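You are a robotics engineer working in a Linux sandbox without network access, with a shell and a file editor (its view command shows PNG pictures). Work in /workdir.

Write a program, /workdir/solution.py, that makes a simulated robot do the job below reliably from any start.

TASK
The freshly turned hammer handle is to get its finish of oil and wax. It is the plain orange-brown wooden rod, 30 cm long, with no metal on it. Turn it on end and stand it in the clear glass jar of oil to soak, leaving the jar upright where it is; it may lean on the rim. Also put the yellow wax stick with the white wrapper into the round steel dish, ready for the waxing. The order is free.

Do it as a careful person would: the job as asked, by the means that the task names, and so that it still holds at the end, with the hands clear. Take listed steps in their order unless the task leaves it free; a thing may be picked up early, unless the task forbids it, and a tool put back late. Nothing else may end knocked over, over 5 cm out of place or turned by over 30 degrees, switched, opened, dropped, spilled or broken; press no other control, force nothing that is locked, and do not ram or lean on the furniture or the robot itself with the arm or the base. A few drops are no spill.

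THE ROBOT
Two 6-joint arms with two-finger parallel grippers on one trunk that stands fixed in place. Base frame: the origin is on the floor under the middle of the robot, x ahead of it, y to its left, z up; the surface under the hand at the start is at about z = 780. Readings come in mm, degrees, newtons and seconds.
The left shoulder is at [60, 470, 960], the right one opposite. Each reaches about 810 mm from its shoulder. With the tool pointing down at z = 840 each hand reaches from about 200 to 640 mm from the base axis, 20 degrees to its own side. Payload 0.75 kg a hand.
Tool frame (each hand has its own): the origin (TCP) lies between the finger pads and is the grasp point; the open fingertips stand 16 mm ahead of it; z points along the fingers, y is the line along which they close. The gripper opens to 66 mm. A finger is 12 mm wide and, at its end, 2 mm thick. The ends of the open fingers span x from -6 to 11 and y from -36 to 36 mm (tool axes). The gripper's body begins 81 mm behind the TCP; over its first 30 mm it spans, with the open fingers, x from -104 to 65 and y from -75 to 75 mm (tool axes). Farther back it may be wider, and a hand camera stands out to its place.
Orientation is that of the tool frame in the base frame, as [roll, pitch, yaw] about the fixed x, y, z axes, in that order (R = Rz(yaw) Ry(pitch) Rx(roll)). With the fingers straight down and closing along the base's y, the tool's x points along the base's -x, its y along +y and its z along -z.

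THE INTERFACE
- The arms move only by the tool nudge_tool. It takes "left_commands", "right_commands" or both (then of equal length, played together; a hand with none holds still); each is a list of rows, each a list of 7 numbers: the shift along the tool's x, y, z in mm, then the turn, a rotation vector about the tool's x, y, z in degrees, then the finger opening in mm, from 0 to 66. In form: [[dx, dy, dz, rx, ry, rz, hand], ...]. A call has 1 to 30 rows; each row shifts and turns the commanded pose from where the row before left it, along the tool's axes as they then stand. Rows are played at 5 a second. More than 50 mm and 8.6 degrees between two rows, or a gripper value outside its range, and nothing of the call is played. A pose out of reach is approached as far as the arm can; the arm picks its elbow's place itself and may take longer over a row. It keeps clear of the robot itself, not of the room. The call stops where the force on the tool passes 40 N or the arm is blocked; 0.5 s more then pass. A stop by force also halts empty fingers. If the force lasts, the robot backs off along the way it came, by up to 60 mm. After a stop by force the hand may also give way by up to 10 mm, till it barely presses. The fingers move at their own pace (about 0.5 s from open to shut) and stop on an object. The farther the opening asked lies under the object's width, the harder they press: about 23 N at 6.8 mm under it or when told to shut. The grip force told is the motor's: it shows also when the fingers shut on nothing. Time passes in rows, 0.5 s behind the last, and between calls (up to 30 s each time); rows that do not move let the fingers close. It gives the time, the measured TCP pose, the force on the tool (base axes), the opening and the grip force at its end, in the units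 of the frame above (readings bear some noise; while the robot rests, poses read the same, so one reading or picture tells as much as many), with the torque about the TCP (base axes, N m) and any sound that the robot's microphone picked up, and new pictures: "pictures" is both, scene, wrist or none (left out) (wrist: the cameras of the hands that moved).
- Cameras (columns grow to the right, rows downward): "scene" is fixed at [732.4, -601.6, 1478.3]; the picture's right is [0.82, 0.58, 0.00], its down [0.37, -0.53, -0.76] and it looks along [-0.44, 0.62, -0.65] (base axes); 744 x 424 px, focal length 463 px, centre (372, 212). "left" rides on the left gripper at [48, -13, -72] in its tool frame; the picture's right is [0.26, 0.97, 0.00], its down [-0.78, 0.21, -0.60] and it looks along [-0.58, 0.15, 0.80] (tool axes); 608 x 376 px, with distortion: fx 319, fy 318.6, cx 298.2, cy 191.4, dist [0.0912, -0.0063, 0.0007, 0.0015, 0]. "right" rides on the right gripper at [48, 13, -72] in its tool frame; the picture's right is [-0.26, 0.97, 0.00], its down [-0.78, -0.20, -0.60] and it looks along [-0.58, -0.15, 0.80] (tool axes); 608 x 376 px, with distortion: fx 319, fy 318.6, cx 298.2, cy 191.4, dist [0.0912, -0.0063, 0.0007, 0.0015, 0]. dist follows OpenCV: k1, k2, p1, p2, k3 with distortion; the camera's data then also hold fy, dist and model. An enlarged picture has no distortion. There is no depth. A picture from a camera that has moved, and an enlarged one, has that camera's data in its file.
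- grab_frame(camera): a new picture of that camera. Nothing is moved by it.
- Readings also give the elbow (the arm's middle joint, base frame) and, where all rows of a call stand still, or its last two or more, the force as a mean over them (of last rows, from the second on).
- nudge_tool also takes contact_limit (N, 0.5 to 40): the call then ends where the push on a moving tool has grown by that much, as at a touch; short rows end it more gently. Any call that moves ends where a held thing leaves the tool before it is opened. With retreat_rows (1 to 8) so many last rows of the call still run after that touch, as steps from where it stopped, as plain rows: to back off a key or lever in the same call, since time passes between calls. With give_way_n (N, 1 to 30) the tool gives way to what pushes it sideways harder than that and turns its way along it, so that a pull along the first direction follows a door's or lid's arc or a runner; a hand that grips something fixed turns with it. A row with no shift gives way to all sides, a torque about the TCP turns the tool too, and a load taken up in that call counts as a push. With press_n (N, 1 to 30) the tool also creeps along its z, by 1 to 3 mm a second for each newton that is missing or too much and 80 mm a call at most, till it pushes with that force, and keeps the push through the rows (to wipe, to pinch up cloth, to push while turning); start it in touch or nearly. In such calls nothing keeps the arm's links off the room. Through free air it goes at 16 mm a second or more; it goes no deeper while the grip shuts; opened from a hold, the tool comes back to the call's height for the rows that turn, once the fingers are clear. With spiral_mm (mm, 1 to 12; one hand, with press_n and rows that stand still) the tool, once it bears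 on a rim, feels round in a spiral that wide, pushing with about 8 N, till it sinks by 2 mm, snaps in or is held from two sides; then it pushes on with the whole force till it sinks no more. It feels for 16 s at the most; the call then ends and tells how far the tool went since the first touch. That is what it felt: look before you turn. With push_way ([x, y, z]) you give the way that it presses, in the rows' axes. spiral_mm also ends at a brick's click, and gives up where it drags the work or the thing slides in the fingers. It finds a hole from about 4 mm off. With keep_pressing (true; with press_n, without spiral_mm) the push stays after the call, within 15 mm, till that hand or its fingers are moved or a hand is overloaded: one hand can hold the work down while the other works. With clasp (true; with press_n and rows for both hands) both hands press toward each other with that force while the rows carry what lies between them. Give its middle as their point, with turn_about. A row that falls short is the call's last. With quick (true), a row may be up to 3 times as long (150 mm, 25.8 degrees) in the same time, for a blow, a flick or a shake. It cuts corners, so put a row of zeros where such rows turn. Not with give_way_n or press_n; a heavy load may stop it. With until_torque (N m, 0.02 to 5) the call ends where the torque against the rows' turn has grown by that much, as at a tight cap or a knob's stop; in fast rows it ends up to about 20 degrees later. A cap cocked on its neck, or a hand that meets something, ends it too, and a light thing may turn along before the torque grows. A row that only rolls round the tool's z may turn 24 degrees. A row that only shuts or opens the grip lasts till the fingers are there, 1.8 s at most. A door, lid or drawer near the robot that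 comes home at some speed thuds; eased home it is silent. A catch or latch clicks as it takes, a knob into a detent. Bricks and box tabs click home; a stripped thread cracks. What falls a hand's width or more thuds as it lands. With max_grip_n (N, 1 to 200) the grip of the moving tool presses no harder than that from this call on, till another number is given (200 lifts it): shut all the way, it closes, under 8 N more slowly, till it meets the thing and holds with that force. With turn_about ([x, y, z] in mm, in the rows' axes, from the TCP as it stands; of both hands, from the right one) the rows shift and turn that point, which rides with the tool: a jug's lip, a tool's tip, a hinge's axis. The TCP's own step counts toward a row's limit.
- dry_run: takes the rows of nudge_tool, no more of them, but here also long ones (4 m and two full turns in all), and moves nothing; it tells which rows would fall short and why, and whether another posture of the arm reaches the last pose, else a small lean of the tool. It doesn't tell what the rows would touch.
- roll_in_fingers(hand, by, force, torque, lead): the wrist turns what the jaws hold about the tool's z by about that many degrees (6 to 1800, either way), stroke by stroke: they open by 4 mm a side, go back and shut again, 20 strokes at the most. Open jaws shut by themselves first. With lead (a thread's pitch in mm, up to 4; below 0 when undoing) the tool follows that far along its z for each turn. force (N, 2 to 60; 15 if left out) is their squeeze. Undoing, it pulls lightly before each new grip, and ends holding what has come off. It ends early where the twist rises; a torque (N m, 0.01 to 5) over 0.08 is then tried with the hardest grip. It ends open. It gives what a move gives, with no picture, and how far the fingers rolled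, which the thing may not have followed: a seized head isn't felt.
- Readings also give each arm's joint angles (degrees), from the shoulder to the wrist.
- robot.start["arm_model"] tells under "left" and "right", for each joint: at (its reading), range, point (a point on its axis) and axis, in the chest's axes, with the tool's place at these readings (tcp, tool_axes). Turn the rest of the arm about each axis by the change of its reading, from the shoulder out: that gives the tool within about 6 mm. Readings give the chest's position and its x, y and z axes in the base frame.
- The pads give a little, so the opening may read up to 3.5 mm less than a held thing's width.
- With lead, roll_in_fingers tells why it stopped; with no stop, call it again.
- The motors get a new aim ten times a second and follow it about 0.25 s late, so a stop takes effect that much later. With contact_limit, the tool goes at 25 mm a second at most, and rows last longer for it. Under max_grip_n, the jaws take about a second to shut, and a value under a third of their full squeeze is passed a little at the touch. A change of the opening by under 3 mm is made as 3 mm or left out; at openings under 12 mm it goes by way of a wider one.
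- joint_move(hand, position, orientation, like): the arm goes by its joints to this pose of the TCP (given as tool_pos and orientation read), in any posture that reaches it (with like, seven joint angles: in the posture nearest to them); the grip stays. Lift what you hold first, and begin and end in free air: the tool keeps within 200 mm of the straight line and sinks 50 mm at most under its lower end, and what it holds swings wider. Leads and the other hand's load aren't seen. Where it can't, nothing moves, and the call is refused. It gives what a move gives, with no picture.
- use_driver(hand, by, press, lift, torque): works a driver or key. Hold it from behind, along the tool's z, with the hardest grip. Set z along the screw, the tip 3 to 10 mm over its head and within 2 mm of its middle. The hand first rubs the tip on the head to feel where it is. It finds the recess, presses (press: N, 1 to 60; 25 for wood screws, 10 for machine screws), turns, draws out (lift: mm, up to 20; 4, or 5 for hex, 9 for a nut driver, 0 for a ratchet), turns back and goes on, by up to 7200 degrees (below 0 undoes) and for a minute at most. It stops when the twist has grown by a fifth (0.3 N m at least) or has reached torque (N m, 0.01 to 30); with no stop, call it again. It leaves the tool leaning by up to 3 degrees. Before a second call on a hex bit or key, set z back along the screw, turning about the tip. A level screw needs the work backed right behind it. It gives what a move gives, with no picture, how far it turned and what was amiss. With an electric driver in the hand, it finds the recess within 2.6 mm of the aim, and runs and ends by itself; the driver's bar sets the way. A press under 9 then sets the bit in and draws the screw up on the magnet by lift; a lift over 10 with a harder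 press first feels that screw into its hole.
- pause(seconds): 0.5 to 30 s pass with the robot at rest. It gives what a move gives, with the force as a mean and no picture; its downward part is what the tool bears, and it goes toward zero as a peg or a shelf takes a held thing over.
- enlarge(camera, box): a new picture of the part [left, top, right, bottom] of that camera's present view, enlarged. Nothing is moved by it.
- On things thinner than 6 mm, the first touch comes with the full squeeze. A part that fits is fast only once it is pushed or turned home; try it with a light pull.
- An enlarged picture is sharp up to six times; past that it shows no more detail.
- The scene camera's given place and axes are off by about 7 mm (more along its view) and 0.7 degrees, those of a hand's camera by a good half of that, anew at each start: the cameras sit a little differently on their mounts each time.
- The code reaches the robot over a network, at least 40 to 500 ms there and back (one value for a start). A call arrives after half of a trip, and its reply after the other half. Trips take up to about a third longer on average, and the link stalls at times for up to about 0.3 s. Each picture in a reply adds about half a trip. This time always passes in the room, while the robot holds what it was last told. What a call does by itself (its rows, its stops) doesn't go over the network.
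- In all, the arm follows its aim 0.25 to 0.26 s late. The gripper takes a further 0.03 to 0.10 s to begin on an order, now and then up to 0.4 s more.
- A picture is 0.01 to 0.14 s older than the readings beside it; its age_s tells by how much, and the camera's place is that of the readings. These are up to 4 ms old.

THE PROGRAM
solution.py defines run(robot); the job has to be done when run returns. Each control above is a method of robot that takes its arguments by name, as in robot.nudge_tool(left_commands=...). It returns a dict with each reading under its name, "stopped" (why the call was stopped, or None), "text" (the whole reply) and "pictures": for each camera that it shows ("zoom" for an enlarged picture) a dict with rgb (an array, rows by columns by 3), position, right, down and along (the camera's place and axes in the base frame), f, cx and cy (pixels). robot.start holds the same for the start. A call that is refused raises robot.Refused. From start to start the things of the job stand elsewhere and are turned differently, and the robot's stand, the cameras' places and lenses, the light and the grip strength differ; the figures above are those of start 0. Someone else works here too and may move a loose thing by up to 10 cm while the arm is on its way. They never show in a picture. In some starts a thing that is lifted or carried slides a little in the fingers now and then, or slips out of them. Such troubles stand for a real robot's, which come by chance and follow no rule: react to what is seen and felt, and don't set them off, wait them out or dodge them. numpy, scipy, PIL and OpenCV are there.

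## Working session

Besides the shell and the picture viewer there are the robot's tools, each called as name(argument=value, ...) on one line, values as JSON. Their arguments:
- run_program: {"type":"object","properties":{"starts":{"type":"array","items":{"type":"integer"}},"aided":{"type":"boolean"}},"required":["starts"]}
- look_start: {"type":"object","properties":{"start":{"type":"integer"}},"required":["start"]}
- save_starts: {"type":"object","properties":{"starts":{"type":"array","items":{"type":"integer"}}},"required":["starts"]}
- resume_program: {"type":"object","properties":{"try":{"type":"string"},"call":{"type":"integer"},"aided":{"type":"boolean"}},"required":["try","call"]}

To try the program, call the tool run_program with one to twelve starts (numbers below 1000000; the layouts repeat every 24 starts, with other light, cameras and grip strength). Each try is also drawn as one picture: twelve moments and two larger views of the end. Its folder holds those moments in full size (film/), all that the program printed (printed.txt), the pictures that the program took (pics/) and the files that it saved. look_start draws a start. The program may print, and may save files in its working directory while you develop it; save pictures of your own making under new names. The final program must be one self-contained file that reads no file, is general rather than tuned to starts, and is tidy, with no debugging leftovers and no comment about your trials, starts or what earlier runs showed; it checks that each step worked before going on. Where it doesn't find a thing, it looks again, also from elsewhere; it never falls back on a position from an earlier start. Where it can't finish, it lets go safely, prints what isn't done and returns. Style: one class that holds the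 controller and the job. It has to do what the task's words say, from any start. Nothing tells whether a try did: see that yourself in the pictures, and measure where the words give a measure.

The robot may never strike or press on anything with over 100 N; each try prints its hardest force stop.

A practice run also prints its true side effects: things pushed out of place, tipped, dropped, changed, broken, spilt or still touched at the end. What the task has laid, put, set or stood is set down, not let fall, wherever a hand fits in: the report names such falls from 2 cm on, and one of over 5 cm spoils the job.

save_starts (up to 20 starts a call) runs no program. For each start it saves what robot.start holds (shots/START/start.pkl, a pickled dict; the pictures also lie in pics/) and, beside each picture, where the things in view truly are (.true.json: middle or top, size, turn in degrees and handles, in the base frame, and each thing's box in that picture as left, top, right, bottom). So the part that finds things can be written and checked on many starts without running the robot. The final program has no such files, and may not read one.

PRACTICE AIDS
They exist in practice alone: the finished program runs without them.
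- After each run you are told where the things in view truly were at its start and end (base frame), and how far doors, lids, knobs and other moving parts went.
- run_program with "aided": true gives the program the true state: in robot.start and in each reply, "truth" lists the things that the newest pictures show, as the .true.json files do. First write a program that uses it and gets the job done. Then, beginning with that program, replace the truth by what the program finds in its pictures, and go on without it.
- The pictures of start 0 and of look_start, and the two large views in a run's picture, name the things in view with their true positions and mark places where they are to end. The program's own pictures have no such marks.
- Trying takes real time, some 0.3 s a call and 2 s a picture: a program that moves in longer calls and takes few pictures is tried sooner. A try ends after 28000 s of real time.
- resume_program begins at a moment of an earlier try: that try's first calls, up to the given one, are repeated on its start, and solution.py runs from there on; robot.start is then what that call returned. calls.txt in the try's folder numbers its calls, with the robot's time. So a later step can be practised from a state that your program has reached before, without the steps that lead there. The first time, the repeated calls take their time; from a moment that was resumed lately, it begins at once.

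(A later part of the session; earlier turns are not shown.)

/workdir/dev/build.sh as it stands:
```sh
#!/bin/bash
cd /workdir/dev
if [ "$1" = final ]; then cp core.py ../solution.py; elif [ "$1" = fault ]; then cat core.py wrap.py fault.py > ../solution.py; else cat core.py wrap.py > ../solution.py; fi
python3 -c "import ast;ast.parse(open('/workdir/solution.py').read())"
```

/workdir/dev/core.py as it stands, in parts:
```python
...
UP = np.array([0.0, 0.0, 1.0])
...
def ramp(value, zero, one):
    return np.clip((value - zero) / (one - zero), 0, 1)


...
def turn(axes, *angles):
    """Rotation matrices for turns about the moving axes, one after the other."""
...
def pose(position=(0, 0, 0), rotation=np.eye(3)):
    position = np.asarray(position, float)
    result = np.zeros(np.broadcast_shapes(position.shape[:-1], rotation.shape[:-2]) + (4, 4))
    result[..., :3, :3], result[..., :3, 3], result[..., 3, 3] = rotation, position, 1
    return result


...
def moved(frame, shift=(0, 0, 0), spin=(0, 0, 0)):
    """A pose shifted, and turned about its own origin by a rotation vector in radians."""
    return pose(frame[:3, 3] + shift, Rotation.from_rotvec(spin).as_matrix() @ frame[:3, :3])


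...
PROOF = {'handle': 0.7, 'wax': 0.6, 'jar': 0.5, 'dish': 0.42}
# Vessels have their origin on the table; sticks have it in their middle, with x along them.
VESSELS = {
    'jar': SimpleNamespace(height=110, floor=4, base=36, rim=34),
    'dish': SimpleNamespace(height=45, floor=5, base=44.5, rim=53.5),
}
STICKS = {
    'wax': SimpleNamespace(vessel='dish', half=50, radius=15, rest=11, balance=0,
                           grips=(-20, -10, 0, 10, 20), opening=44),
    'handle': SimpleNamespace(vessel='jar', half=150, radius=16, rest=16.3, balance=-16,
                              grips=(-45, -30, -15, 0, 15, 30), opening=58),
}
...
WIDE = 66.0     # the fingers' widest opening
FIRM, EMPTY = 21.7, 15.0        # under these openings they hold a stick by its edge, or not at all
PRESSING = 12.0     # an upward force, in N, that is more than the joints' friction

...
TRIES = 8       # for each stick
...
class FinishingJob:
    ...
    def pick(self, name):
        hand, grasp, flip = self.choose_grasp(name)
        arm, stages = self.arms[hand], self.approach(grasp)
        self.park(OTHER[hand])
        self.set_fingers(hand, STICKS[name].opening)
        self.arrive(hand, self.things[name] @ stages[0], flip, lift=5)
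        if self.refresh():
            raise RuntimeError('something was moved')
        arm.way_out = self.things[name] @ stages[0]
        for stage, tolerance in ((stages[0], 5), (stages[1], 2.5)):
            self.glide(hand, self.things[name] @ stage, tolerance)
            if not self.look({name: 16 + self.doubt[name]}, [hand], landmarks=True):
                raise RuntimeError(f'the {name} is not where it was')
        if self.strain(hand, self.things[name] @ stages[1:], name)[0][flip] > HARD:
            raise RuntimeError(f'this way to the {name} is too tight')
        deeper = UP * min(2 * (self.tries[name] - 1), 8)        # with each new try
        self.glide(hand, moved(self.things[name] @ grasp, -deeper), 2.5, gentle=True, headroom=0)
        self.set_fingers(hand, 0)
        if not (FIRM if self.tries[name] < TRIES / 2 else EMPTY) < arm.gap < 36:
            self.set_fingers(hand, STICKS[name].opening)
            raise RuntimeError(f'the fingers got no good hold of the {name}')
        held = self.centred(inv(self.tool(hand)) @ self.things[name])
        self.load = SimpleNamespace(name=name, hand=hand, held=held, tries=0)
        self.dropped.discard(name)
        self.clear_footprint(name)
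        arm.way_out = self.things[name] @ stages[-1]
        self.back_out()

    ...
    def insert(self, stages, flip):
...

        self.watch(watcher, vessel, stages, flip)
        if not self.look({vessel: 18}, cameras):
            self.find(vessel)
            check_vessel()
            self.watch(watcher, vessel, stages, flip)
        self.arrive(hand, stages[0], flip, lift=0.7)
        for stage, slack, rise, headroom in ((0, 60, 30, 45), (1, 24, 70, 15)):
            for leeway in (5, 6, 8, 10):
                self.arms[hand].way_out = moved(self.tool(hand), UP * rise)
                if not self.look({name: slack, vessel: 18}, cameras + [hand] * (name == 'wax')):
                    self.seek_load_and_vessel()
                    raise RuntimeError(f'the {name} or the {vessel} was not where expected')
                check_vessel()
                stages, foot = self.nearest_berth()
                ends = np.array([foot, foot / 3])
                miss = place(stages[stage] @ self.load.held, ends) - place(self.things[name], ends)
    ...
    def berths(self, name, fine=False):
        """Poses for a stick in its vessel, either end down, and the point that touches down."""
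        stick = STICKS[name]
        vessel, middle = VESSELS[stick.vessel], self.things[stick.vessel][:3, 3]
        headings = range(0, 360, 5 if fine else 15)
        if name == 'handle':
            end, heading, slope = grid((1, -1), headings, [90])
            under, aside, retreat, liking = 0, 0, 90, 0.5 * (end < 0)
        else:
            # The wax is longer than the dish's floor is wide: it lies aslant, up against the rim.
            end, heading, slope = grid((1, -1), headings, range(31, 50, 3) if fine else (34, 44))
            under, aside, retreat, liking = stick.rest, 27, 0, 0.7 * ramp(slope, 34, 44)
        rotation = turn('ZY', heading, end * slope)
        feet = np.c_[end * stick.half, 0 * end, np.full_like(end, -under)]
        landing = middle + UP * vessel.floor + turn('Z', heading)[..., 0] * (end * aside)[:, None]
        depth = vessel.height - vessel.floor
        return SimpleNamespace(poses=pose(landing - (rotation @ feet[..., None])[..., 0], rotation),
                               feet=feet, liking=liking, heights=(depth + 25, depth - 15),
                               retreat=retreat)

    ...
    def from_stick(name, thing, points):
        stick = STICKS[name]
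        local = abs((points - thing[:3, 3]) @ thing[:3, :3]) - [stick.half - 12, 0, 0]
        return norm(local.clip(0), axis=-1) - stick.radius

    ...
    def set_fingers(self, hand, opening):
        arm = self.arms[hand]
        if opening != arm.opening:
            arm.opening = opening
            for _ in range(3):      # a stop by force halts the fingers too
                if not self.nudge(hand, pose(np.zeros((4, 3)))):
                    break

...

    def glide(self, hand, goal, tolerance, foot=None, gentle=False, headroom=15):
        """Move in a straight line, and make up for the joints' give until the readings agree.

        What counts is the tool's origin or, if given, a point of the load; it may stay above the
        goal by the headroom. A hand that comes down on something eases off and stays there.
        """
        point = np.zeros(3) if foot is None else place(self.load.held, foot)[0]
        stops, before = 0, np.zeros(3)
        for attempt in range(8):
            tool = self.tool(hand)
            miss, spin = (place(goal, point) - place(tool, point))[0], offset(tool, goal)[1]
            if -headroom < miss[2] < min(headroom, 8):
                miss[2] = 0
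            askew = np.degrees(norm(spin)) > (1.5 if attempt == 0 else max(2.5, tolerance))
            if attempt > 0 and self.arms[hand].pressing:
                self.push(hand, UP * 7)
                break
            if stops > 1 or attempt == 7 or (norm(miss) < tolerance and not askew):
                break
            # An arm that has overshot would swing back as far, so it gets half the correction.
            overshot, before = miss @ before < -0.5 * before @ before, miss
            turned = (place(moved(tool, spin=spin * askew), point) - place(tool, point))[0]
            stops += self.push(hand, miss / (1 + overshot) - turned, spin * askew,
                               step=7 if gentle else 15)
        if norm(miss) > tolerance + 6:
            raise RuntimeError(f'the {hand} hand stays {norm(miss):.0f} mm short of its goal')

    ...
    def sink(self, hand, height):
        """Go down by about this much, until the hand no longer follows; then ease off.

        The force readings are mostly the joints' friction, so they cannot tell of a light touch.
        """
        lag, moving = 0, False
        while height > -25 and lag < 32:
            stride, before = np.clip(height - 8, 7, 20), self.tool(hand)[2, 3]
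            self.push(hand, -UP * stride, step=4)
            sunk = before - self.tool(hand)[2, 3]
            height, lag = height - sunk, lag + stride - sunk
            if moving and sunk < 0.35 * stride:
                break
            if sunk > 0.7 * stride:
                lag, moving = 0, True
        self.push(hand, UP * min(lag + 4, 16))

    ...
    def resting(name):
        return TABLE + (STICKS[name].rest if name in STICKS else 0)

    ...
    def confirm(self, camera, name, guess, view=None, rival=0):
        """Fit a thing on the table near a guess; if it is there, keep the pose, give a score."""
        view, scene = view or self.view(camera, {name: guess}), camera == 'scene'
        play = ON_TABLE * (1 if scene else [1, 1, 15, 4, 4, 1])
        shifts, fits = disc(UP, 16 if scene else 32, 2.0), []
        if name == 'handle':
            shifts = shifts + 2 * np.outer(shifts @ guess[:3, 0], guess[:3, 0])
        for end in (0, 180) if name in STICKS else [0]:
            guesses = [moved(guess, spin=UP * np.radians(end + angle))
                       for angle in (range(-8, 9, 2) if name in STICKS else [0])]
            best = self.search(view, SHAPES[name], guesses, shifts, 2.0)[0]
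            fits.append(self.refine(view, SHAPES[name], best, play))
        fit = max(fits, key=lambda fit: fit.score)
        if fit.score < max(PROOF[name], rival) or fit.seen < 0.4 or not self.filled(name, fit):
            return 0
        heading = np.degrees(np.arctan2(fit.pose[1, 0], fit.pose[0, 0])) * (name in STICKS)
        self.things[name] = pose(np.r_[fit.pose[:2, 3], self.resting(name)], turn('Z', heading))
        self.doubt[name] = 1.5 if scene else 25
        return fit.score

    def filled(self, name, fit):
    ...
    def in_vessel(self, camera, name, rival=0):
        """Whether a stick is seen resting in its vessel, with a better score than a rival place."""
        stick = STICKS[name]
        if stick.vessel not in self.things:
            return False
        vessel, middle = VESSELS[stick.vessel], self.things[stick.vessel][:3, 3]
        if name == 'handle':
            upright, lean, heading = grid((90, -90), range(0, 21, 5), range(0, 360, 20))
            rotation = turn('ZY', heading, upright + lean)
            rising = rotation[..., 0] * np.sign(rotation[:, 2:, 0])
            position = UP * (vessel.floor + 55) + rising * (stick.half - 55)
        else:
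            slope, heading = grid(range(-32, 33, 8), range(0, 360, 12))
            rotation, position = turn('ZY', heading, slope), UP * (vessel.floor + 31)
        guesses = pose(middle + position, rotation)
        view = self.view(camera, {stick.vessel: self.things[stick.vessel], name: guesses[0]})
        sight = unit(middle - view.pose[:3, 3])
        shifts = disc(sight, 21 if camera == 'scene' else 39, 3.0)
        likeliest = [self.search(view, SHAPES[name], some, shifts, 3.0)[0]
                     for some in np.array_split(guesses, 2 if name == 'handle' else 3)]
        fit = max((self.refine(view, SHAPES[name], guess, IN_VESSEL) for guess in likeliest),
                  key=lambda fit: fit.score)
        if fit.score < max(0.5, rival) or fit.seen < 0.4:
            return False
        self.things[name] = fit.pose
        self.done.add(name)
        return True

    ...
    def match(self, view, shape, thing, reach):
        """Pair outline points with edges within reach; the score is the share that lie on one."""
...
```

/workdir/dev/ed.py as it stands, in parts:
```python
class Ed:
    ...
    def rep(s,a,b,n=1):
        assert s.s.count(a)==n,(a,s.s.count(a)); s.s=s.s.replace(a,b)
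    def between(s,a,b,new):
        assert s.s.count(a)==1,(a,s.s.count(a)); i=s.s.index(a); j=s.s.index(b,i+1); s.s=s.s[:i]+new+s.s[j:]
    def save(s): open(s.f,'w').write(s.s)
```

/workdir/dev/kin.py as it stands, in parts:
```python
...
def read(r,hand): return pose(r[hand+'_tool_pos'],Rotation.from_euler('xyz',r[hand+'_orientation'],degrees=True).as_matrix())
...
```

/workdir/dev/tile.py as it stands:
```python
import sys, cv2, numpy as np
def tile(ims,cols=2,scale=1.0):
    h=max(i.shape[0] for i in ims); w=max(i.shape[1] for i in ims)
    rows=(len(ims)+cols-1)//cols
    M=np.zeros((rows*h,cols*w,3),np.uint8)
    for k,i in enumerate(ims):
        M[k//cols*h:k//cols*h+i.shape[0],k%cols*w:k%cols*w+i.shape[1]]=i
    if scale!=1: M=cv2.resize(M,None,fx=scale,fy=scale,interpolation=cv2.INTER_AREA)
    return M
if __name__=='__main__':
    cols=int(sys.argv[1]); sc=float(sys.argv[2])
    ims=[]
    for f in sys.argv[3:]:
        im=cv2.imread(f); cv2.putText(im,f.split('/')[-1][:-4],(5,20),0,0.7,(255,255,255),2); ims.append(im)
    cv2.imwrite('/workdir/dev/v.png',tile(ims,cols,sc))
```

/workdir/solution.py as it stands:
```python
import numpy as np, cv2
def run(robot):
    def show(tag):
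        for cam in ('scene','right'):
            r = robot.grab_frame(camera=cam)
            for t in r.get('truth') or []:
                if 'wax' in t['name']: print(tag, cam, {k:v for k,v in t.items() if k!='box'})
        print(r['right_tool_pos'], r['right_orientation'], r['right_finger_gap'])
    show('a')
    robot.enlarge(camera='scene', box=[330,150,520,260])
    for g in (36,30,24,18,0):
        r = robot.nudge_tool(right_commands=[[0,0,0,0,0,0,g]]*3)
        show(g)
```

```bash
cd /workdir; ls runs/029_start149/d3[4-6]* runs/029_start149/d41*; grep "^\[3[56]\]\|^\[41\]" runs/029_start149/log.txt; python3 dev/tile.py 3 0.8 runs/029_start149/d23_0.jpg runs/029_start149/d34_0.jpg runs/029_start149/d35_0.jpg $(ls runs/029_start149/d36_* | sort -V | tail -2) runs/029_start149/d39_0.jpg
```

```text
runs/029_start149/d34_0.jpg
runs/029_start149/d35_0.jpg
runs/029_start149/d35_1.jpg
runs/029_start149/d35_10.jpg
runs/029_start149/d35_11.jpg
runs/029_start149/d35_12.jpg
runs/029_start149/d35_13.jpg
runs/029_start149/d35_14.jpg
runs/029_start149/d35_15.jpg
runs/029_start149/d35_16.jpg
runs/029_start149/d35_17.jpg
runs/029_start149/d35_18.jpg
runs/029_start149/d35_19.jpg
runs/029_start149/d35_2.jpg
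runs/029_start149/d35_3.jpg
runs/029_start149/d35_4.jpg
runs/029_start149/d35_5.jpg
runs/029_start149/d35_6.jpg
runs/029_start149/d35_7.jpg
runs/029_start149/d35_8.jpg
runs/029_start149/d35_9.jpg
runs/029_start149/d36_0.jpg
runs/029_start149/d36_1.jpg
runs/029_start149/d36_10.jpg
runs/029_start149/d36_11.jpg
runs/029_start149/d36_12.jpg
runs/029_start149/d36_13.jpg
runs/029_start149/d36_2.jpg
runs/029_start149/d36_3.jpg
runs/029_start149/d36_4.jpg
runs/029_start149/d36_5.jpg
runs/029_start149/d36_6.jpg
runs/029_start149/d36_7.jpg
runs/029_start149/d36_8.jpg
runs/029_start149/d36_9.jpg
runs/029_start149/d41_0.jpg
runs/029_start149/d41_1.jpg
runs/029_start149/d41_10.jpg
runs/029_start149/d41_11.jpg
runs/029_start149/d41_12.jpg
runs/029_start149/d41_13.jpg
runs/029_start149/d41_14.jpg
runs/029_start149/d41_15.jpg
runs/029_start149/d41_16.jpg
runs/029_start149/d41_17.jpg
runs/029_start149/d41_2.jpg
runs/029_start149/d41_3.jpg
runs/029_start149/d41_4.jpg
runs/029_start149/d41_5.jpg
runs/029_start149/d41_6.jpg
runs/029_start149/d41_7.jpg
runs/029_start149/d41_8.jpg
runs/029_start149/d41_9.jpg
[35] #174 find('dish', None) -> None: s:d 0.37/1.00 s:d 0.35/0.91 s:d 0.27/1.00 s:d 0.19/0.68 s:d 0.16/1.00 s:d 0.35/1.00 s:d 0.35/0.85 s:d 0.26/1.00 s:d 0.19/0.66 s:d 0.35/1.00 l:d 0.76/0.71 l:d 0.76/0.71 l:d 0.35/0.33 l:d 0.23/0.62 l:d 0.23/0.60 r:d 0.14/1.00 r:d 0.44/1.00 r:d 0.39/1.00 r:d 0.27/0.50 r:d 0.24/1.00
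[36] #191 find('wax', None) -> None: s:w 0.44/1.00 s:w 0.05/1.00 s:w 0.37/0.50 s:w 0.10/0.68 s:w 0.29/1.00 s:w 0.02/1.00 s:w 0.28/1.00 s:w 0.19/1.00 s:w 0.37/1.00 s:w 0.15/1.00 s:w 0.32/1.00 s:w 0.26/1.00 s:w 0.34/1.00 s:w 0.43/1.00 s:w 0.03/1.00 s:w 0.33/0.49 s:w 0.10/0.68 s:w 0.30/1.00 s:w 0.02/1.00 s:w 0.28/1.00 s:w 0.23/1.00 s:w 0.37/1.00 s:w 0.16/1.00 s:w 0.32/1.00 s:w 0.26/1.00 s:w 0.33/1.00 l:w 0.85/1.00 l:w 0.19/0.93 l:w 0.39/1.00 l:w 0.34/1.00 l:w 0.29/1.00
[41] #236 find('wax', None) -> None: s:w 0.34/1.00 s:w 0.16/1.00 s:w 0.33/0.49 s:w 0.09/0.68 s:w 0.30/1.00 s:w 0.02/1.00 s:w 0.32/1.00 s:w 0.17/1.00 s:w 0.37/1.00 s:w 0.14/1.00 s:w 0.42/1.00 s:w 0.38/1.00 s:w 0.45/1.00 s:w 0.35/1.00 s:w 0.14/1.00 s:w 0.36/0.49 s:w 0.08/0.67 s:w 0.29/1.00 s:w 0.02/1.00 s:w 0.25/1.00 s:w 0.23/1.00 s:w 0.37/1.00 s:w 0.16/1.00 s:w 0.45/1.00 s:w 0.38/1.00 s:w 0.46/1.00 l:w 0.38/1.00 l:w 0.27/0.48 l:w 0.53/1.00 l:w 0.24/1.00 l:w 0.29/0.75 l:w 0.31/0.57 l:w 0.31/0.50 l:w 0.18/0.85 l:w 0.41/0.50 l:w 0.38/0.55 l:w 0.54/1.00 l:w 0.63/1.00 l:w 0.81/1.00
```

View /workdir/dev/v.png

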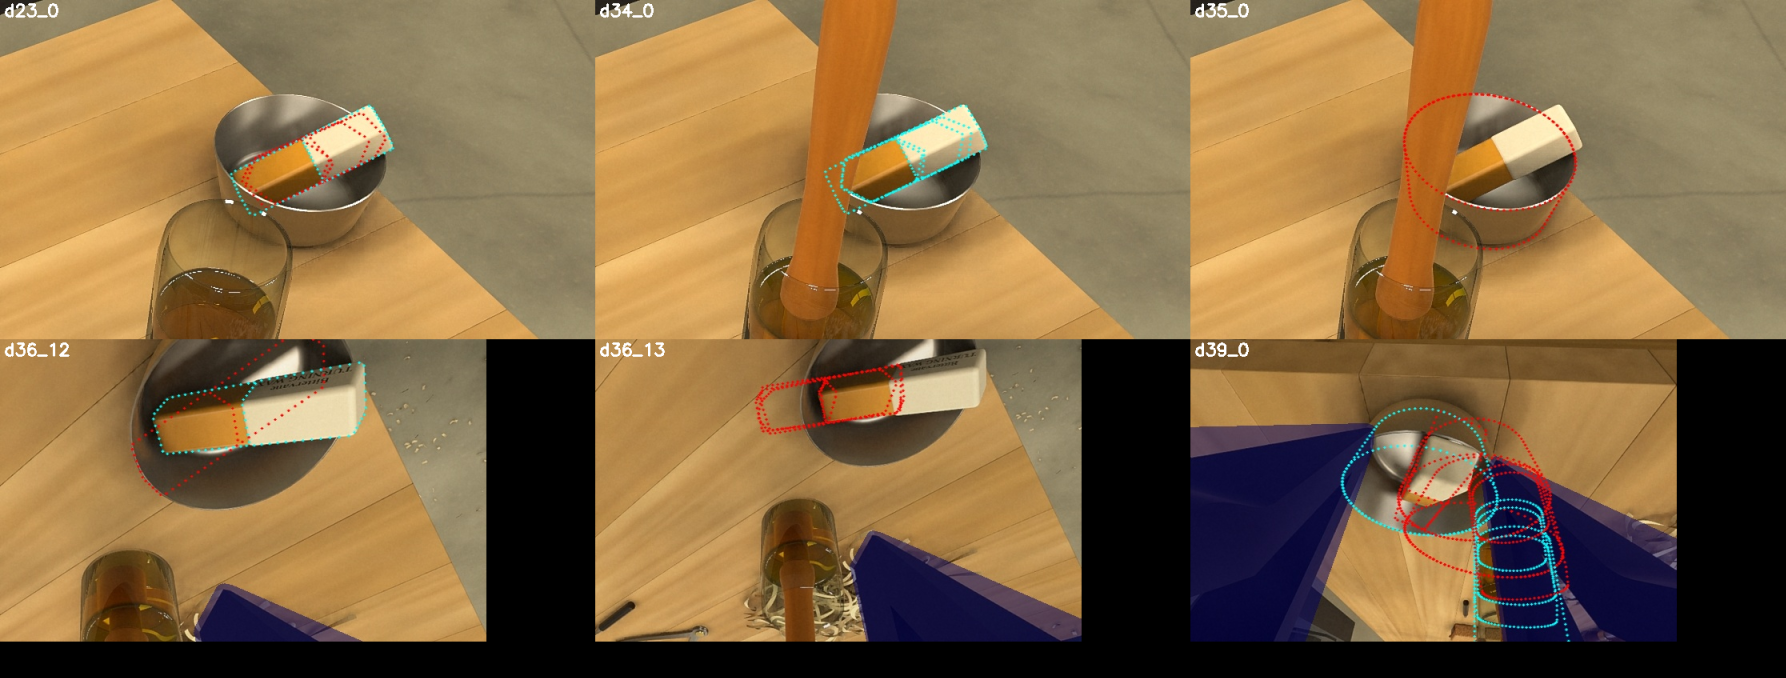

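```bash
cd /workdir; cat dev/replay.py; python3 - <<'E'
import glob,re
import numpy as np
pos={'wax':[], 'handle':[]}; neg={'wax':[], 'handle':[]}
for f in sorted(glob.glob('runs/0[12]*_start*/log.txt')):
    if int(f[5:8])<20: continue
    L=open(f).read().splitlines()
    first={'wax':True,'handle':True}
    for l in L:
        m=re.match(r"\[(\d+)\] #\d+ in_vessel\('scene', '(\w+)', 0\) -> (\w+): (.*)",l)
        if m:
            s=[float(x) for x in re.findall(r'(\d\.\d\d)/',m[4])]
            pos[m[2]].append((max(s),f[5:-8],m[1]))
        m=re.match(r"\[(\d+)\] #\d+ find\('(wax|handle)', None\) -> None: (.*)",l)
        if m and first[m[2]]:
            first[m[2]]=False
            s=[float(x) for x in re.findall(r'(\d\.\d\d)/',m[3])]
            neg[m[2]].append((max(s[-(3 if m[2]=='wax' else 2):]),f[5:-8],m[1]))
for n in pos:
    p=sorted(pos[n]); q=sorted(neg[n])[::-1]
    print(n,len(p),'pos low',p[:14]); print(np.percentile([x[0] for x in p],[5,25,50]))
    print(n,len(q),'neg high',q[:10])
E
```

```text
import sys,pickle,copy,glob,time,numpy as np,cv2
from core import *
import core
from tile import tile
np.set_printoptions(precision=2,suppress=True,linewidth=200)
class Fake:
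    Refused=KeyError
    def __init__(s,pics): s.pics=list(pics)
    def enlarge(s,**k):
        p=dict(s.pics.pop(0)); p['rgb']=cv2.imdecode(p['rgb'],1); return {'pictures':{'zoom':p}}
def restore(rec,cls=FinishingJob):
    J=cls.__new__(cls); J.__dict__.update(copy.deepcopy(rec[2])); J.robot=Fake(rec[3]); J.overview=None; return J
def records(run): return pickle.load(open(f'/workdir/runs/{run}/records.pkl','rb'))
def runs(pat): return sorted(p.split('/')[-2] for p in glob.glob(f'/workdir/runs/{pat}/records.pkl'))
def overlay(J,v,shape,X,im=None,col=(255,255,0)):
    im=v.rgb[...,::-1].copy() if im is None else im
    for u in J.project(v,place(X,J.outline(v,shape,X,4.0)[0]))[0]:
        if abs(u).max()<5000: cv2.circle(im,(int(u[0]*4),int(u[1]*4)),4,col,-1,16,2)
    return im
wax 210 pos low [(0.25, '022_start220', '15'), (0.33, '023_start230', '24'), (0.37, '022_start221', '35'), (0.41, '024_start110', '28'), (0.42, '028_start134', '30'), (0.46, '029_start149', '34'), (0.47, '028_start134', '16'), (0.49, '024_start115', '28'), (0.5, '028_start139', '27'), (0.51, '021_start207', '21'), (0.51, '021_start207', '32'), (0.51, '024_start115', '16'), (0.53, '029_start149', '23'), (0.56, '028_start141', '17')]
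[0.51 0.68 0.78]
wax 93 neg high [(0.32, '023_start220', '3'), (0.32, '022_start220', '3'), (0.3, '025_start124', '3'), (0.3, '022_start221', '3'), (0.29, '029_start140', '3'), (0.29, '028_start140', '3'), (0.28, '029_start149', '3'), (0.28, '028_start141', '3'), (0.28, '028_start136', '3'), (0.28, '027_start239', '3')]
handle 93 pos low [(0.56, '023_start231', '26'), (0.68, '023_start222', '32'), (0.69, '021_start208', '36'), (0.73, '021_start202', '42'), (0.77, '024_start112', '27'), (0.78, '022_start202', '43'), (0.78, '023_start213', '33'), (0.79, '022_start218', '29'), (0.79, '027_start235', '36'), (0.79, '027_start237', '43'), (0.8, '022_start213', '39'), (0.8, '025_start122', '28'), (0.8, '029_start145', '28'), (0.81, '021_start205', '36')]
[0.776 0.82  0.84 ]
handle 93 neg high [(0.56, '027_start235', '5'), (0.46, '029_start145', '5'), (0.43, '023_start231', '5'), (0.39, '028_start143', '5'), (0.38, '023_start223', '5'), (0.38, '021_start206', '5'), (0.37, '028_start138', '5'), (0.35, '028_start144', '5'), (0.35, '024_start117', '5'), (0.34, '022_start206', '5')]
```

```bash
cd /workdir/dev; cat ed.py | head -30; python3 - <<'E'
from ed import Ed
e=Ed('core.py')
e.rep("""    'jar': SimpleNamespace(height=110, floor=4, base=36, rim=34),
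    'dish': SimpleNamespace(height=45, floor=5, base=44.5, rim=53.5),
""","""    'jar': SimpleNamespace(height=110, floor=4, base=36, rim=34, leeway=5),
    'dish': SimpleNamespace(height=45, floor=5, base=44.5, rim=53.5, leeway=8),
""")
e.rep("""grips=(-20, -10, 0, 10, 20), opening=44),""","""grips=(-20, -10, 0, 10, 20), opening=44, firm=19.5),""")
e.rep("""grips=(-45, -30, -15, 0, 15, 30), opening=58),""","""grips=(-45, -30, -15, 0, 15, 30), opening=58, firm=21.7),""")
e.rep("""# Vessels have their origin on the table; sticks have it in their middle, with x along them.
""","""# Vessels have their origin on the table; sticks have it in their middle, with x along them.
# Fingers that shut further than firm hold a stick only by its edge.
""")
e.rep("""FIRM, EMPTY = 21.7, 15.0        # under these openings they hold a stick by its edge, or not at all
""","""EMPTY = 15.0    # under this opening they hold nothing
""")
e.between("        deeper = UP * min(2 * (self.tries[name] - 1), 8)","            self.set_fingers(hand, STICKS[name].opening)\n            raise RuntimeError(f'the fingers got",
"""        deeper = min(2 * (self.tries[name] - 1), 8)     # with each new try, till the table stops it
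        self.glide(hand, moved(self.things[name] @ grasp, -UP * deeper), 2.5, gentle=True,
                   headroom=0, spare=6 + deeper)
        self.set_fingers(hand, 0)
        if not (STICKS[name].firm if self.tries[name] < TRIES / 2 else EMPTY) < arm.gap < 36:
""")
e.rep("gentle=False, headroom=15):","gentle=False, headroom=15, spare=6):")
e.rep("""        goal by the headroom. A hand that comes down on something eases off and stays there.
""","""        goal by the headroom. A hand that comes down on something eases off and stays there. It
        fails if it stays further off than the tolerance and the spare together.
""")
e.rep("if norm(miss) > tolerance + 6:","if norm(miss) > tolerance + spare:")
e.rep("for leeway in (5, 6, 8, 10):","for leeway in VESSELS[vessel].leeway + np.array([0, 1, 3, 5]):")
e.rep("""            under, aside, retreat, liking = stick.rest, 27, 0, 0.7 * ramp(slope, 34, 44)
""","""            under, aside, retreat = stick.rest, 26, 0
            liking = 0.7 * ramp(slope, 34, 44) + (end < 0)      # white is hard to see on steel
""")
e.rep("while height > -25 and lag < 32:","while height > -25 and lag < (32 if self.arms[hand].pressing else 45):")
e.rep("if fit.score < max(0.5, rival) or fit.seen < 0.4:","if fit.score < max(PROOF[name] - 0.2, rival) or fit.seen < 0.4:")
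e.rep("""        self.things[name] = pose(np.r_[fit.pose[:2, 3], self.resting(name)], turn('Z', heading))
        self.doubt[name] = 1.5 if scene else 25
        return fit.score
""","""        found = pose(np.r_[fit.pose[:2, 3], self.resting(name)], turn('Z', heading))
        vessel = self.things.get(STICKS[name].vessel) if name in STICKS else None
        if vessel is not None and self.from_stick(name, found, vessel[:3, 3]) < 20:
            return 0        # it cannot lie on the table where its vessel stands
        self.things[name], self.doubt[name] = found, 1.5 if scene else 25
        return fit.score
""")
e.save()
E
sed -n '/def pick/,/def centred/p' core.py; awk 'length>100' core.py; ./build.sh
```

```text
class Ed:
    def __init__(s,f='core.py'): s.f=f; s.s=open(f).read()
    def rep(s,a,b,n=1):
        assert s.s.count(a)==n,(a,s.s.count(a)); s.s=s.s.replace(a,b)
    def between(s,a,b,new):
        assert s.s.count(a)==1,(a,s.s.count(a)); i=s.s.index(a); j=s.s.index(b,i+1); s.s=s.s[:i]+new+s.s[j:]
    def save(s): open(s.f,'w').write(s.s)
    def pick(self, name):
        hand, grasp, flip = self.choose_grasp(name)
        arm, stages = self.arms[hand], self.approach(grasp)
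        self.park(OTHER[hand])
        self.set_fingers(hand, STICKS[name].opening)
        self.arrive(hand, self.things[name] @ stages[0], flip, lift=5)
        if self.refresh():
            raise RuntimeError('something was moved')
        arm.way_out = self.things[name] @ stages[0]
        for stage, tolerance in ((stages[0], 5), (stages[1], 2.5)):
            self.glide(hand, self.things[name] @ stage, tolerance)
            if not self.look({name: 16 + self.doubt[name]}, [hand], landmarks=True):
                raise RuntimeError(f'the {name} is not where it was')
        if self.strain(hand, self.things[name] @ stages[1:], name)[0][flip] > HARD:
            raise RuntimeError(f'this way to the {name} is too tight')
        deeper = min(2 * (self.tries[name] - 1), 8)     # with each new try, till the table stops it
        self.glide(hand, moved(self.things[name] @ grasp, -UP * deeper), 2.5, gentle=True,
                   headroom=0, spare=6 + deeper)
        self.set_fingers(hand, 0)
        if not (STICKS[name].firm if self.tries[name] < TRIES / 2 else EMPTY) < arm.gap < 36:
            self.set_fingers(hand, STICKS[name].opening)
            raise RuntimeError(f'the fingers got no good hold of the {name}')
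        held = self.centred(inv(self.tool(hand)) @ self.things[name])
        self.load = SimpleNamespace(name=name, hand=hand, held=held, tries=0)
        self.dropped.discard(name)
        self.clear_footprint(name)
        arm.way_out = self.things[name] @ stages[-1]
        self.back_out()

    @staticmethod
    def centred(held):
```

run_program(starts=[133,143,149,109,151,152,153,154,155,156,157,158])

```text
start 133: the program ran to its end; ended at 160 s after 117 calls; force stops 0; side effects: none; picture: runs/034_start133/film.png
truly, at the start (base frame, mm): hammer handle middle [393.0, -270.0, 796.0], turned 0.0 degrees; jar of finishing oil middle [630.0, -21.0, 835.0], turned 161.0 degrees; wax stick middle [606.0, -133.0, 791.0], turned 48.0 degrees; steel oil dish middle [452.0, 104.0, 803.0], turned 118.0 degrees; centre punch middle [517.0, -328.0, 786.0], turned -86.0 degrees
truly, at the end (base frame, mm): hammer handle middle [629.0, -14.0, 934.0], turned 38.0 degrees; jar of finishing oil middle [629.0, -22.0, 835.0], turned 159.0 degrees; wax stick middle [455.0, 117.0, 818.0], turned 76.0 degrees; steel oil dish middle [452.0, 104.0, 803.0], turned 118.0 degrees; centre punch middle [517.0, -328.0, 786.0], turned -86.0 degrees; coarse sanding block middle [530.0, -540.0, 795.0], turned -94.0 degrees
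truly, parts that move: caliper leg turns from 0 (shut) to 45 (open) degrees: 0 at the start, 0 to 0 on the way, 0 at the end; banjo lock lever turns from 0 (shut) to 50 (open) degrees: -0 at the start, -0 to -0 on the way, -0 at the end; tool rest lock lever turns from 0 (shut) to 90 (open) degrees: 0 at the start, 0 to 0 on the way, 0 at the end; tool rest post slides from -24 (shut) to 25 (open) mm: -0 at the start, -0 to -0 on the way, -0 at the end; tool rest turns from -25 (shut) to 25 (open) degrees: -0 at the start, -0 to -0 on the way, -0 at the end
Done: the wax is in the dish.
Done: the handle is in the jar.

start 143: the program ran to its end; ended at 160 s after 116 calls; force stops 0; side effects: none; picture: runs/034_start143/film.png
truly, at the start (base frame, mm): hammer handle middle [393.0, -220.0, 796.0], turned 0.0 degrees; jar of finishing oil middle [604.0, 17.0, 835.0], turned -55.0 degrees; wax stick middle [519.0, -95.0, 791.0], turned -35.0 degrees; steel oil dish middle [298.0, 174.0, 803.0], turned 31.0 degrees; centre punch middle [517.0, -278.0, 786.0], turned -86.0 degrees; caliper leg middle [596.0, -261.0, 784.0], turned to 0.0 degrees (shut 0.0, open 45.0)
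truly, at the end (base frame, mm): hammer handle middle [600.0, 16.0, 934.0], turned 39.0 degrees; jar of finishing oil middle [604.0, 17.0, 835.0], turned -55.0 degrees; wax stick middle [297.0, 178.0, 816.0], turned -89.0 degrees; steel oil dish middle [298.0, 173.0, 803.0], turned 30.0 degrees; coarse sanding block middle [530.0, -490.0, 795.0], turned -94.0 degrees; centre punch middle [517.0, -278.0, 786.0], turned -86.0 degrees
truly, parts that move: caliper leg turns from 0 (shut) to 45 (open) degrees: 0 at the start, 0 to 0 on the way, 0 at the end; tool rest lock lever turns from 0 (shut) to 90 (open) degrees: 0 at the start, 0 to 0 on the way, 0 at the end; banjo lock lever turns from 0 (shut) to 50 (open) degrees: -0 at the start, -0 to -0 on the way, -0 at the end; tool rest post slides from -24 (shut) to 25 (open) mm: -0 at the start, -0 to -0 on the way, -0 at the end
Done: the wax is in the dish.
Done: the handle is in the jar.

start 149: the program ran to its end; ended at 186 s after 153 calls; force stops 0; side effects: none; picture: runs/034_start149/film.png
truly, at the start (base frame, mm): hammer handle middle [393.0, -170.0, 796.0], turned 0.0 degrees; jar of finishing oil middle [539.0, 87.0, 835.0], turned -160.0 degrees; wax stick middle [543.0, -73.0, 791.0], turned -80.0 degrees; steel oil dish middle [450.0, 222.0, 803.0], turned 72.0 degrees; centre punch middle [517.0, -228.0, 786.0], turned -86.0 degrees
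truly, at the end (base frame, mm): hammer handle middle [540.0, 84.0, 934.0], turned 74.0 degrees; jar of finishing oil middle [539.0, 87.0, 835.0], turned -160.0 degrees; wax stick middle [455.0, 228.0, 817.0], turned -108.0 degrees; steel oil dish middle [450.0, 222.0, 803.0], turned 72.0 degrees; coarse sanding block middle [530.0, -440.0, 795.0], turned -94.0 degrees
truly, parts that move: caliper leg turns from 0 (shut) to 45 (open) degrees: 0 at the start, 0 to 0 on the way, 0 at the end; tool rest lock lever turns from 0 (shut) to 90 (open) degrees: 0 at the start, 0 to 0 on the way, 0 at the end
Done: the wax is in the dish.
Done: the handle is in the jar.

start 109: the program ran to its end; ended at 266 s after 164 calls; force stops 0; side effects: none; picture: runs/034_start109/film.png
truly, at the start (base frame, mm): hammer handle middle [393.0, -270.0, 796.0], turned 0.0 degrees; jar of finishing oil middle [630.0, -21.0, 835.0], turned 161.0 degrees; wax stick middle [606.0, -133.0, 791.0], turned 48.0 degrees; steel oil dish middle [452.0, 104.0, 803.0], turned 118.0 degrees; centre punch middle [517.0, -328.0, 786.0], turned -86.0 degrees
truly, at the end (base frame, mm): hammer handle middle [598.0, -18.0, 932.0], turned 28.0 degrees; jar of finishing oil middle [627.0, -13.0, 835.0], turned 147.0 degrees; wax stick middle [449.0, 94.0, 817.0], turned 69.0 degrees; steel oil dish middle [452.0, 104.0, 803.0], turned 118.0 degrees; centre punch middle [517.0, -328.0, 786.0], turned -86.0 degrees
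truly, parts that move: caliper leg turns from 0 (shut) to 45 (open) degrees: 0 at the start, 0 to 0 on the way, 0 at the end; banjo lock lever turns from 0 (shut) to 50 (open) degrees: -0 at the start, -0 to -0 on the way, -0 at the end; tool rest lock lever turns from 0 (shut) to 90 (open) degrees: 0 at the start, 0 to 0 on the way, 0 at the end; tool rest turns from -25 (shut) to 25 (open) degrees: -0 at the start, -0 to -0 on the way, -0 at the end; tool rest post slides from -24 (shut) to 25 (open) mm: -0 at the start, -0 to -0 on the way, -0 at the end
Setback: this way into the dish is too tight
Done: the wax is in the dish.
Done: the handle is in the jar.

start 151: the program ran to its end; ended at 140 s after 110 calls; force stops 0; side effects: none; picture: runs/034_start151/film.png
truly, at the start (base frame, mm): hammer handle middle [393.0, -220.0, 796.0], turned 0.0 degrees; jar of finishing oil middle [568.0, -20.0, 835.0], turned 154.0 degrees; wax stick middle [531.0, -134.0, 791.0], turned -112.0 degrees; steel oil dish middle [408.0, 165.0, 803.0], turned 173.0 degrees; centre punch middle [517.0, -278.0, 786.0], turned -86.0 degrees
truly, at the end (base frame, mm): hammer handle middle [567.0, -21.0, 934.0], turned 25.0 degrees; jar of finishing oil middle [568.0, -20.0, 835.0], turned 154.0 degrees; wax stick middle [412.0, 165.0, 816.0], turned -106.0 degrees; steel oil dish middle [409.0, 160.0, 803.0], turned 173.0 degrees; centre punch middle [517.0, -278.0, 786.0], turned -86.0 degrees; coarse sanding block middle [530.0, -490.0, 795.0], turned -94.0 degrees
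truly, parts that move: caliper leg turns from 0 (shut) to 45 (open) degrees: 0 at the start, 0 to 0 on the way, 0 at the end; banjo lock lever turns from 0 (shut) to 50 (open) degrees: -0 at the start, -0 to -0 on the way, -0 at the end
Done: the wax is in the dish.
Done: the handle is in the jar.

start 152: the program ran to its end; ended at 150 s after 110 calls; force stops 0; side effects: none; picture: runs/034_start152/film.png
truly, at the start (base frame, mm): hammer handle middle [393.0, -220.0, 796.0], turned 0.0 degrees; jar of finishing oil middle [574.0, 76.0, 835.0], turned 132.0 degrees; wax stick middle [581.0, -108.0, 791.0], turned -27.0 degrees; steel oil dish middle [301.0, 169.0, 803.0], turned -1.0 degrees; centre punch middle [517.0, -278.0, 786.0], turned -86.0 degrees; caliper leg middle [596.0, -262.0, 784.0], turned to 0.0 degrees (shut 0.0, open 45.0); outside calipers middle [645.0, -286.0, 781.0], turned -90.0 degrees
truly, at the end (base frame, mm): hammer handle middle [574.0, 77.0, 934.0], turned 47.0 degrees; jar of finishing oil middle [574.0, 76.0, 835.0], turned 132.0 degrees; wax stick middle [300.0, 174.0, 816.0], turned -85.0 degrees; steel oil dish middle [301.0, 169.0, 803.0], turned -1.0 degrees; coarse sanding block middle [530.0, -490.0, 795.0], turned -94.0 degrees; centre punch middle [517.0, -278.0, 786.0], turned -86.0 degrees
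truly, parts that move: caliper leg turns from 0 (shut) to 45 (open) degrees: 0 at the start, 0 to 0 on the way, 0 at the end; banjo lock lever turns from 0 (shut) to 50 (open) degrees: -0 at the start, -0 to -0 on the way, -0 at the end; tool rest lock lever turns from 0 (shut) to 90 (open) degrees: 0 at the start, 0 to 0 on the way, 0 at the end
Done: the wax is in the dish.
Done: the handle is in the jar.

start 153: the program ran to its end; ended at 174 s after 149 calls; force stops 0; side effects: none; picture: runs/034_start153/film.png
truly, at the start (base frame, mm): hammer handle middle [443.0, -170.0, 796.0], turned 0.0 degrees; jar of finishing oil middle [627.0, 145.0, 835.0], turned -152.0 degrees; wax stick middle [582.0, -45.0, 791.0], turned 177.0 degrees; steel oil dish middle [330.0, 55.0, 803.0], turned -12.0 degrees; centre punch middle [567.0, -228.0, 786.0], turned -86.0 degrees; caliper leg middle [646.0, -211.0, 784.0], turned to 0.0 degrees (shut 0.0, open 45.0)
truly, at the end (base frame, mm): hammer handle middle [628.0, 148.0, 934.0], turned 30.0 degrees; jar of finishing oil middle [627.0, 145.0, 835.0], turned -152.0 degrees; wax stick middle [330.0, 59.0, 816.0], turned 80.0 degrees; steel oil dish middle [330.0, 54.0, 803.0], turned -13.0 degrees
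truly, parts that move: caliper leg turns from 0 (shut) to 45 (open) degrees: 0 at the start, 0 to 0 on the way, 0 at the end; left bench drawer slides from 0 (shut) to 340 (open) mm: 0 at the start, 0 to 0 on the way, 0 at the end; tool rest lock lever turns from 0 (shut) to 90 (open) degrees: 0 at the start, 0 to 0 on the way, 0 at the end
Done: the wax is in the dish.
Done: the handle is in the jar.

start 154: the program ran to its end; ended at 243 s after 229 calls; force stops 0; side effects: none; picture: runs/034_start154/film.png
truly, at the start (base frame, mm): hammer handle middle [393.0, -170.0, 796.0], turned 0.0 degrees; jar of finishing oil middle [492.0, 182.0, 835.0], turned -155.0 degrees; wax stick middle [578.0, -69.0, 791.0], turned 66.0 degrees; steel oil dish middle [354.0, 194.0, 803.0], turned -128.0 degrees; centre punch middle [517.0, -228.0, 786.0], turned -86.0 degrees; caliper leg middle [596.0, -212.0, 784.0], turned to 0.0 degrees (shut 0.0, open 45.0)
truly, at the end (base frame, mm): hammer handle middle [496.0, 183.0, 934.0], turned 28.0 degrees; jar of finishing oil middle [492.0, 182.0, 835.0], turned -155.0 degrees; wax stick middle [351.0, 185.0, 817.0], turned 65.0 degrees; steel oil dish middle [355.0, 193.0, 803.0], turned -129.0 degrees; coarse sanding block middle [530.0, -440.0, 795.0], turned -94.0 degrees
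truly, parts that move: caliper leg turns from 0 (shut) to 45 (open) degrees: 0 at the start, 0 to 0 on the way, 0 at the end
Setback: the dish was moved
Setback: the wax or the dish was not where expected
Done: the wax is in the dish.
Done: the handle is in the jar.

start 155: the program ran to its end; ended at 136 s after 107 calls; force stops 0; side effects: none; picture: runs/034_start155/film.png
truly, at the start (base frame, mm): hammer handle middle [393.0, -170.0, 796.0], turned 0.0 degrees; jar of finishing oil middle [585.0, 51.0, 835.0], turned 84.0 degrees; wax stick middle [484.0, -107.0, 791.0], turned 5.0 degrees; steel oil dish middle [425.0, 112.0, 803.0], turned 55.0 degrees; centre punch middle [517.0, -228.0, 786.0], turned -86.0 degrees
truly, at the end (base frame, mm): hammer handle middle [586.0, 49.0, 934.0], turned 45.0 degrees; jar of finishing oil middle [585.0, 51.0, 835.0], turned 84.0 degrees; wax stick middle [432.0, 122.0, 818.0], turned 47.0 degrees; steel oil dish middle [425.0, 112.0, 803.0], turned 55.0 degrees; coarse sanding block middle [530.0, -440.0, 795.0], turned -94.0 degrees
truly, parts that move: caliper leg turns from 0 (shut) to 45 (open) degrees: 0 at the start, 0 to 0 on the way, 0 at the end; tool rest lock lever turns from 0 (shut) to 90 (open) degrees: 0 at the start, 0 to 0 on the way, 0 at the end; banjo lock lever turns from 0 (shut) to 50 (open) degrees: -0 at the start, -0 to -0 on the way, -0 at the end
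Done: the wax is in the dish.
Done: the handle is in the jar.

start 156: the program ran to its end; ended at 198 s after 153 calls; force stops 0; side effects: none; picture: runs/034_start156/film.png
truly, at the start (base frame, mm): hammer handle middle [393.0, -170.0, 796.0], turned 0.0 degrees; jar of finishing oil middle [513.0, 13.0, 835.0], turned 101.0 degrees; wax stick middle [640.0, -104.0, 791.0], turned 7.0 degrees; steel oil dish middle [382.0, 209.0, 803.0], turned -28.0 degrees; centre punch middle [517.0, -228.0, 786.0], turned -86.0 degrees
truly, at the end (base frame, mm): hammer handle middle [513.0, 11.0, 934.0], turned 30.0 degrees; jar of finishing oil middle [513.0, 13.0, 835.0], turned 101.0 degrees; wax stick middle [376.0, 205.0, 816.0], turned 31.0 degrees; steel oil dish middle [382.0, 209.0, 803.0], turned -28.0 degrees; coarse sanding block middle [530.0, -440.0, 795.0], turned -94.0 degrees; centre punch middle [517.0, -228.0, 786.0], turned -86.0 degrees
truly, parts that move: caliper leg turns from 0 (shut) to 45 (open) degrees: 0 at the start, 0 to 0 on the way, 0 at the end; banjo lock lever turns from 0 (shut) to 50 (open) degrees: -0 at the start, -0 to -0 on the way, -0 at the end
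Done: the wax is in the dish.
Done: the handle is in the jar.

start 157: the program ran to its end; ended at 233 s after 189 calls; force stops 0; side effects: none; picture: runs/034_start157/film.png
truly, at the start (base frame, mm): hammer handle middle [393.0, -270.0, 796.0], turned 0.0 degrees; jar of finishing oil middle [630.0, -21.0, 835.0], turned 161.0 degrees; wax stick middle [606.0, -133.0, 791.0], turned 48.0 degrees; steel oil dish middle [452.0, 104.0, 803.0], turned 118.0 degrees; centre punch middle [517.0, -328.0, 786.0], turned -86.0 degrees
truly, at the end (base frame, mm): hammer handle middle [636.0, 4.0, 934.0], turned 40.0 degrees; jar of finishing oil middle [630.0, -21.0, 835.0], turned 161.0 degrees; wax stick middle [457.0, 109.0, 818.0], turned -143.0 degrees; steel oil dish middle [452.0, 104.0, 803.0], turned 118.0 degrees; centre punch middle [517.0, -328.0, 786.0], turned -86.0 degrees
truly, parts that move: caliper leg turns from 0 (shut) to 45 (open) degrees: 0 at the start, 0 to 0 on the way, 0 at the end; banjo lock lever turns from 0 (shut) to 50 (open) degrees: -0 at the start, -0 to -0 on the way, -0 at the end; tool rest lock lever turns from 0 (shut) to 90 (open) degrees: 0 at the start, 0 to 0 on the way, 0 at the end; tool rest turns from -25 (shut) to 25 (open) degrees: 0 at the start, 0 to 0 on the way, 0 at the end; tool rest post slides from -24 (shut) to 25 (open) mm: -0 at the start, -0 to -0 on the way, -0 at the end
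Setback: this way into the dish is too tight
Done: the wax is in the dish.
Done: the handle is in the jar.

start 158: the program ran to its end; ended at 148 s after 115 calls; force stops 0; side effects: none; picture: runs/034_start158/film.png
truly, at the start (base frame, mm): hammer handle middle [393.0, -170.0, 796.0], turned 0.0 degrees; jar of finishing oil middle [537.0, 80.0, 835.0], turned -165.0 degrees; wax stick middle [491.0, -49.0, 791.0], turned -39.0 degrees; steel oil dish middle [479.0, 226.0, 803.0], turned 65.0 degrees; centre punch middle [517.0, -228.0, 786.0], turned -86.0 degrees; caliper leg middle [596.0, -212.0, 784.0], turned to 0.0 degrees (shut 0.0, open 45.0)
truly, at the end (base frame, mm): hammer handle middle [534.0, 78.0, 934.0], turned 45.0 degrees; jar of finishing oil middle [537.0, 80.0, 835.0], turned -165.0 degrees; wax stick middle [466.0, 221.0, 818.0], turned 0.0 degrees; steel oil dish middle [478.0, 226.0, 803.0], turned 66.0 degrees; coarse sanding block middle [530.0, -440.0, 795.0], turned -94.0 degrees; centre punch middle [517.0, -228.0, 786.0], turned -86.0 degrees
truly, parts that move: caliper leg turns from 0 (shut) to 45 (open) degrees: 0 at the start, 0 to 0 on the way, 0 at the end
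Done: the wax is in the dish.
Done: the handle is in the jar.
```

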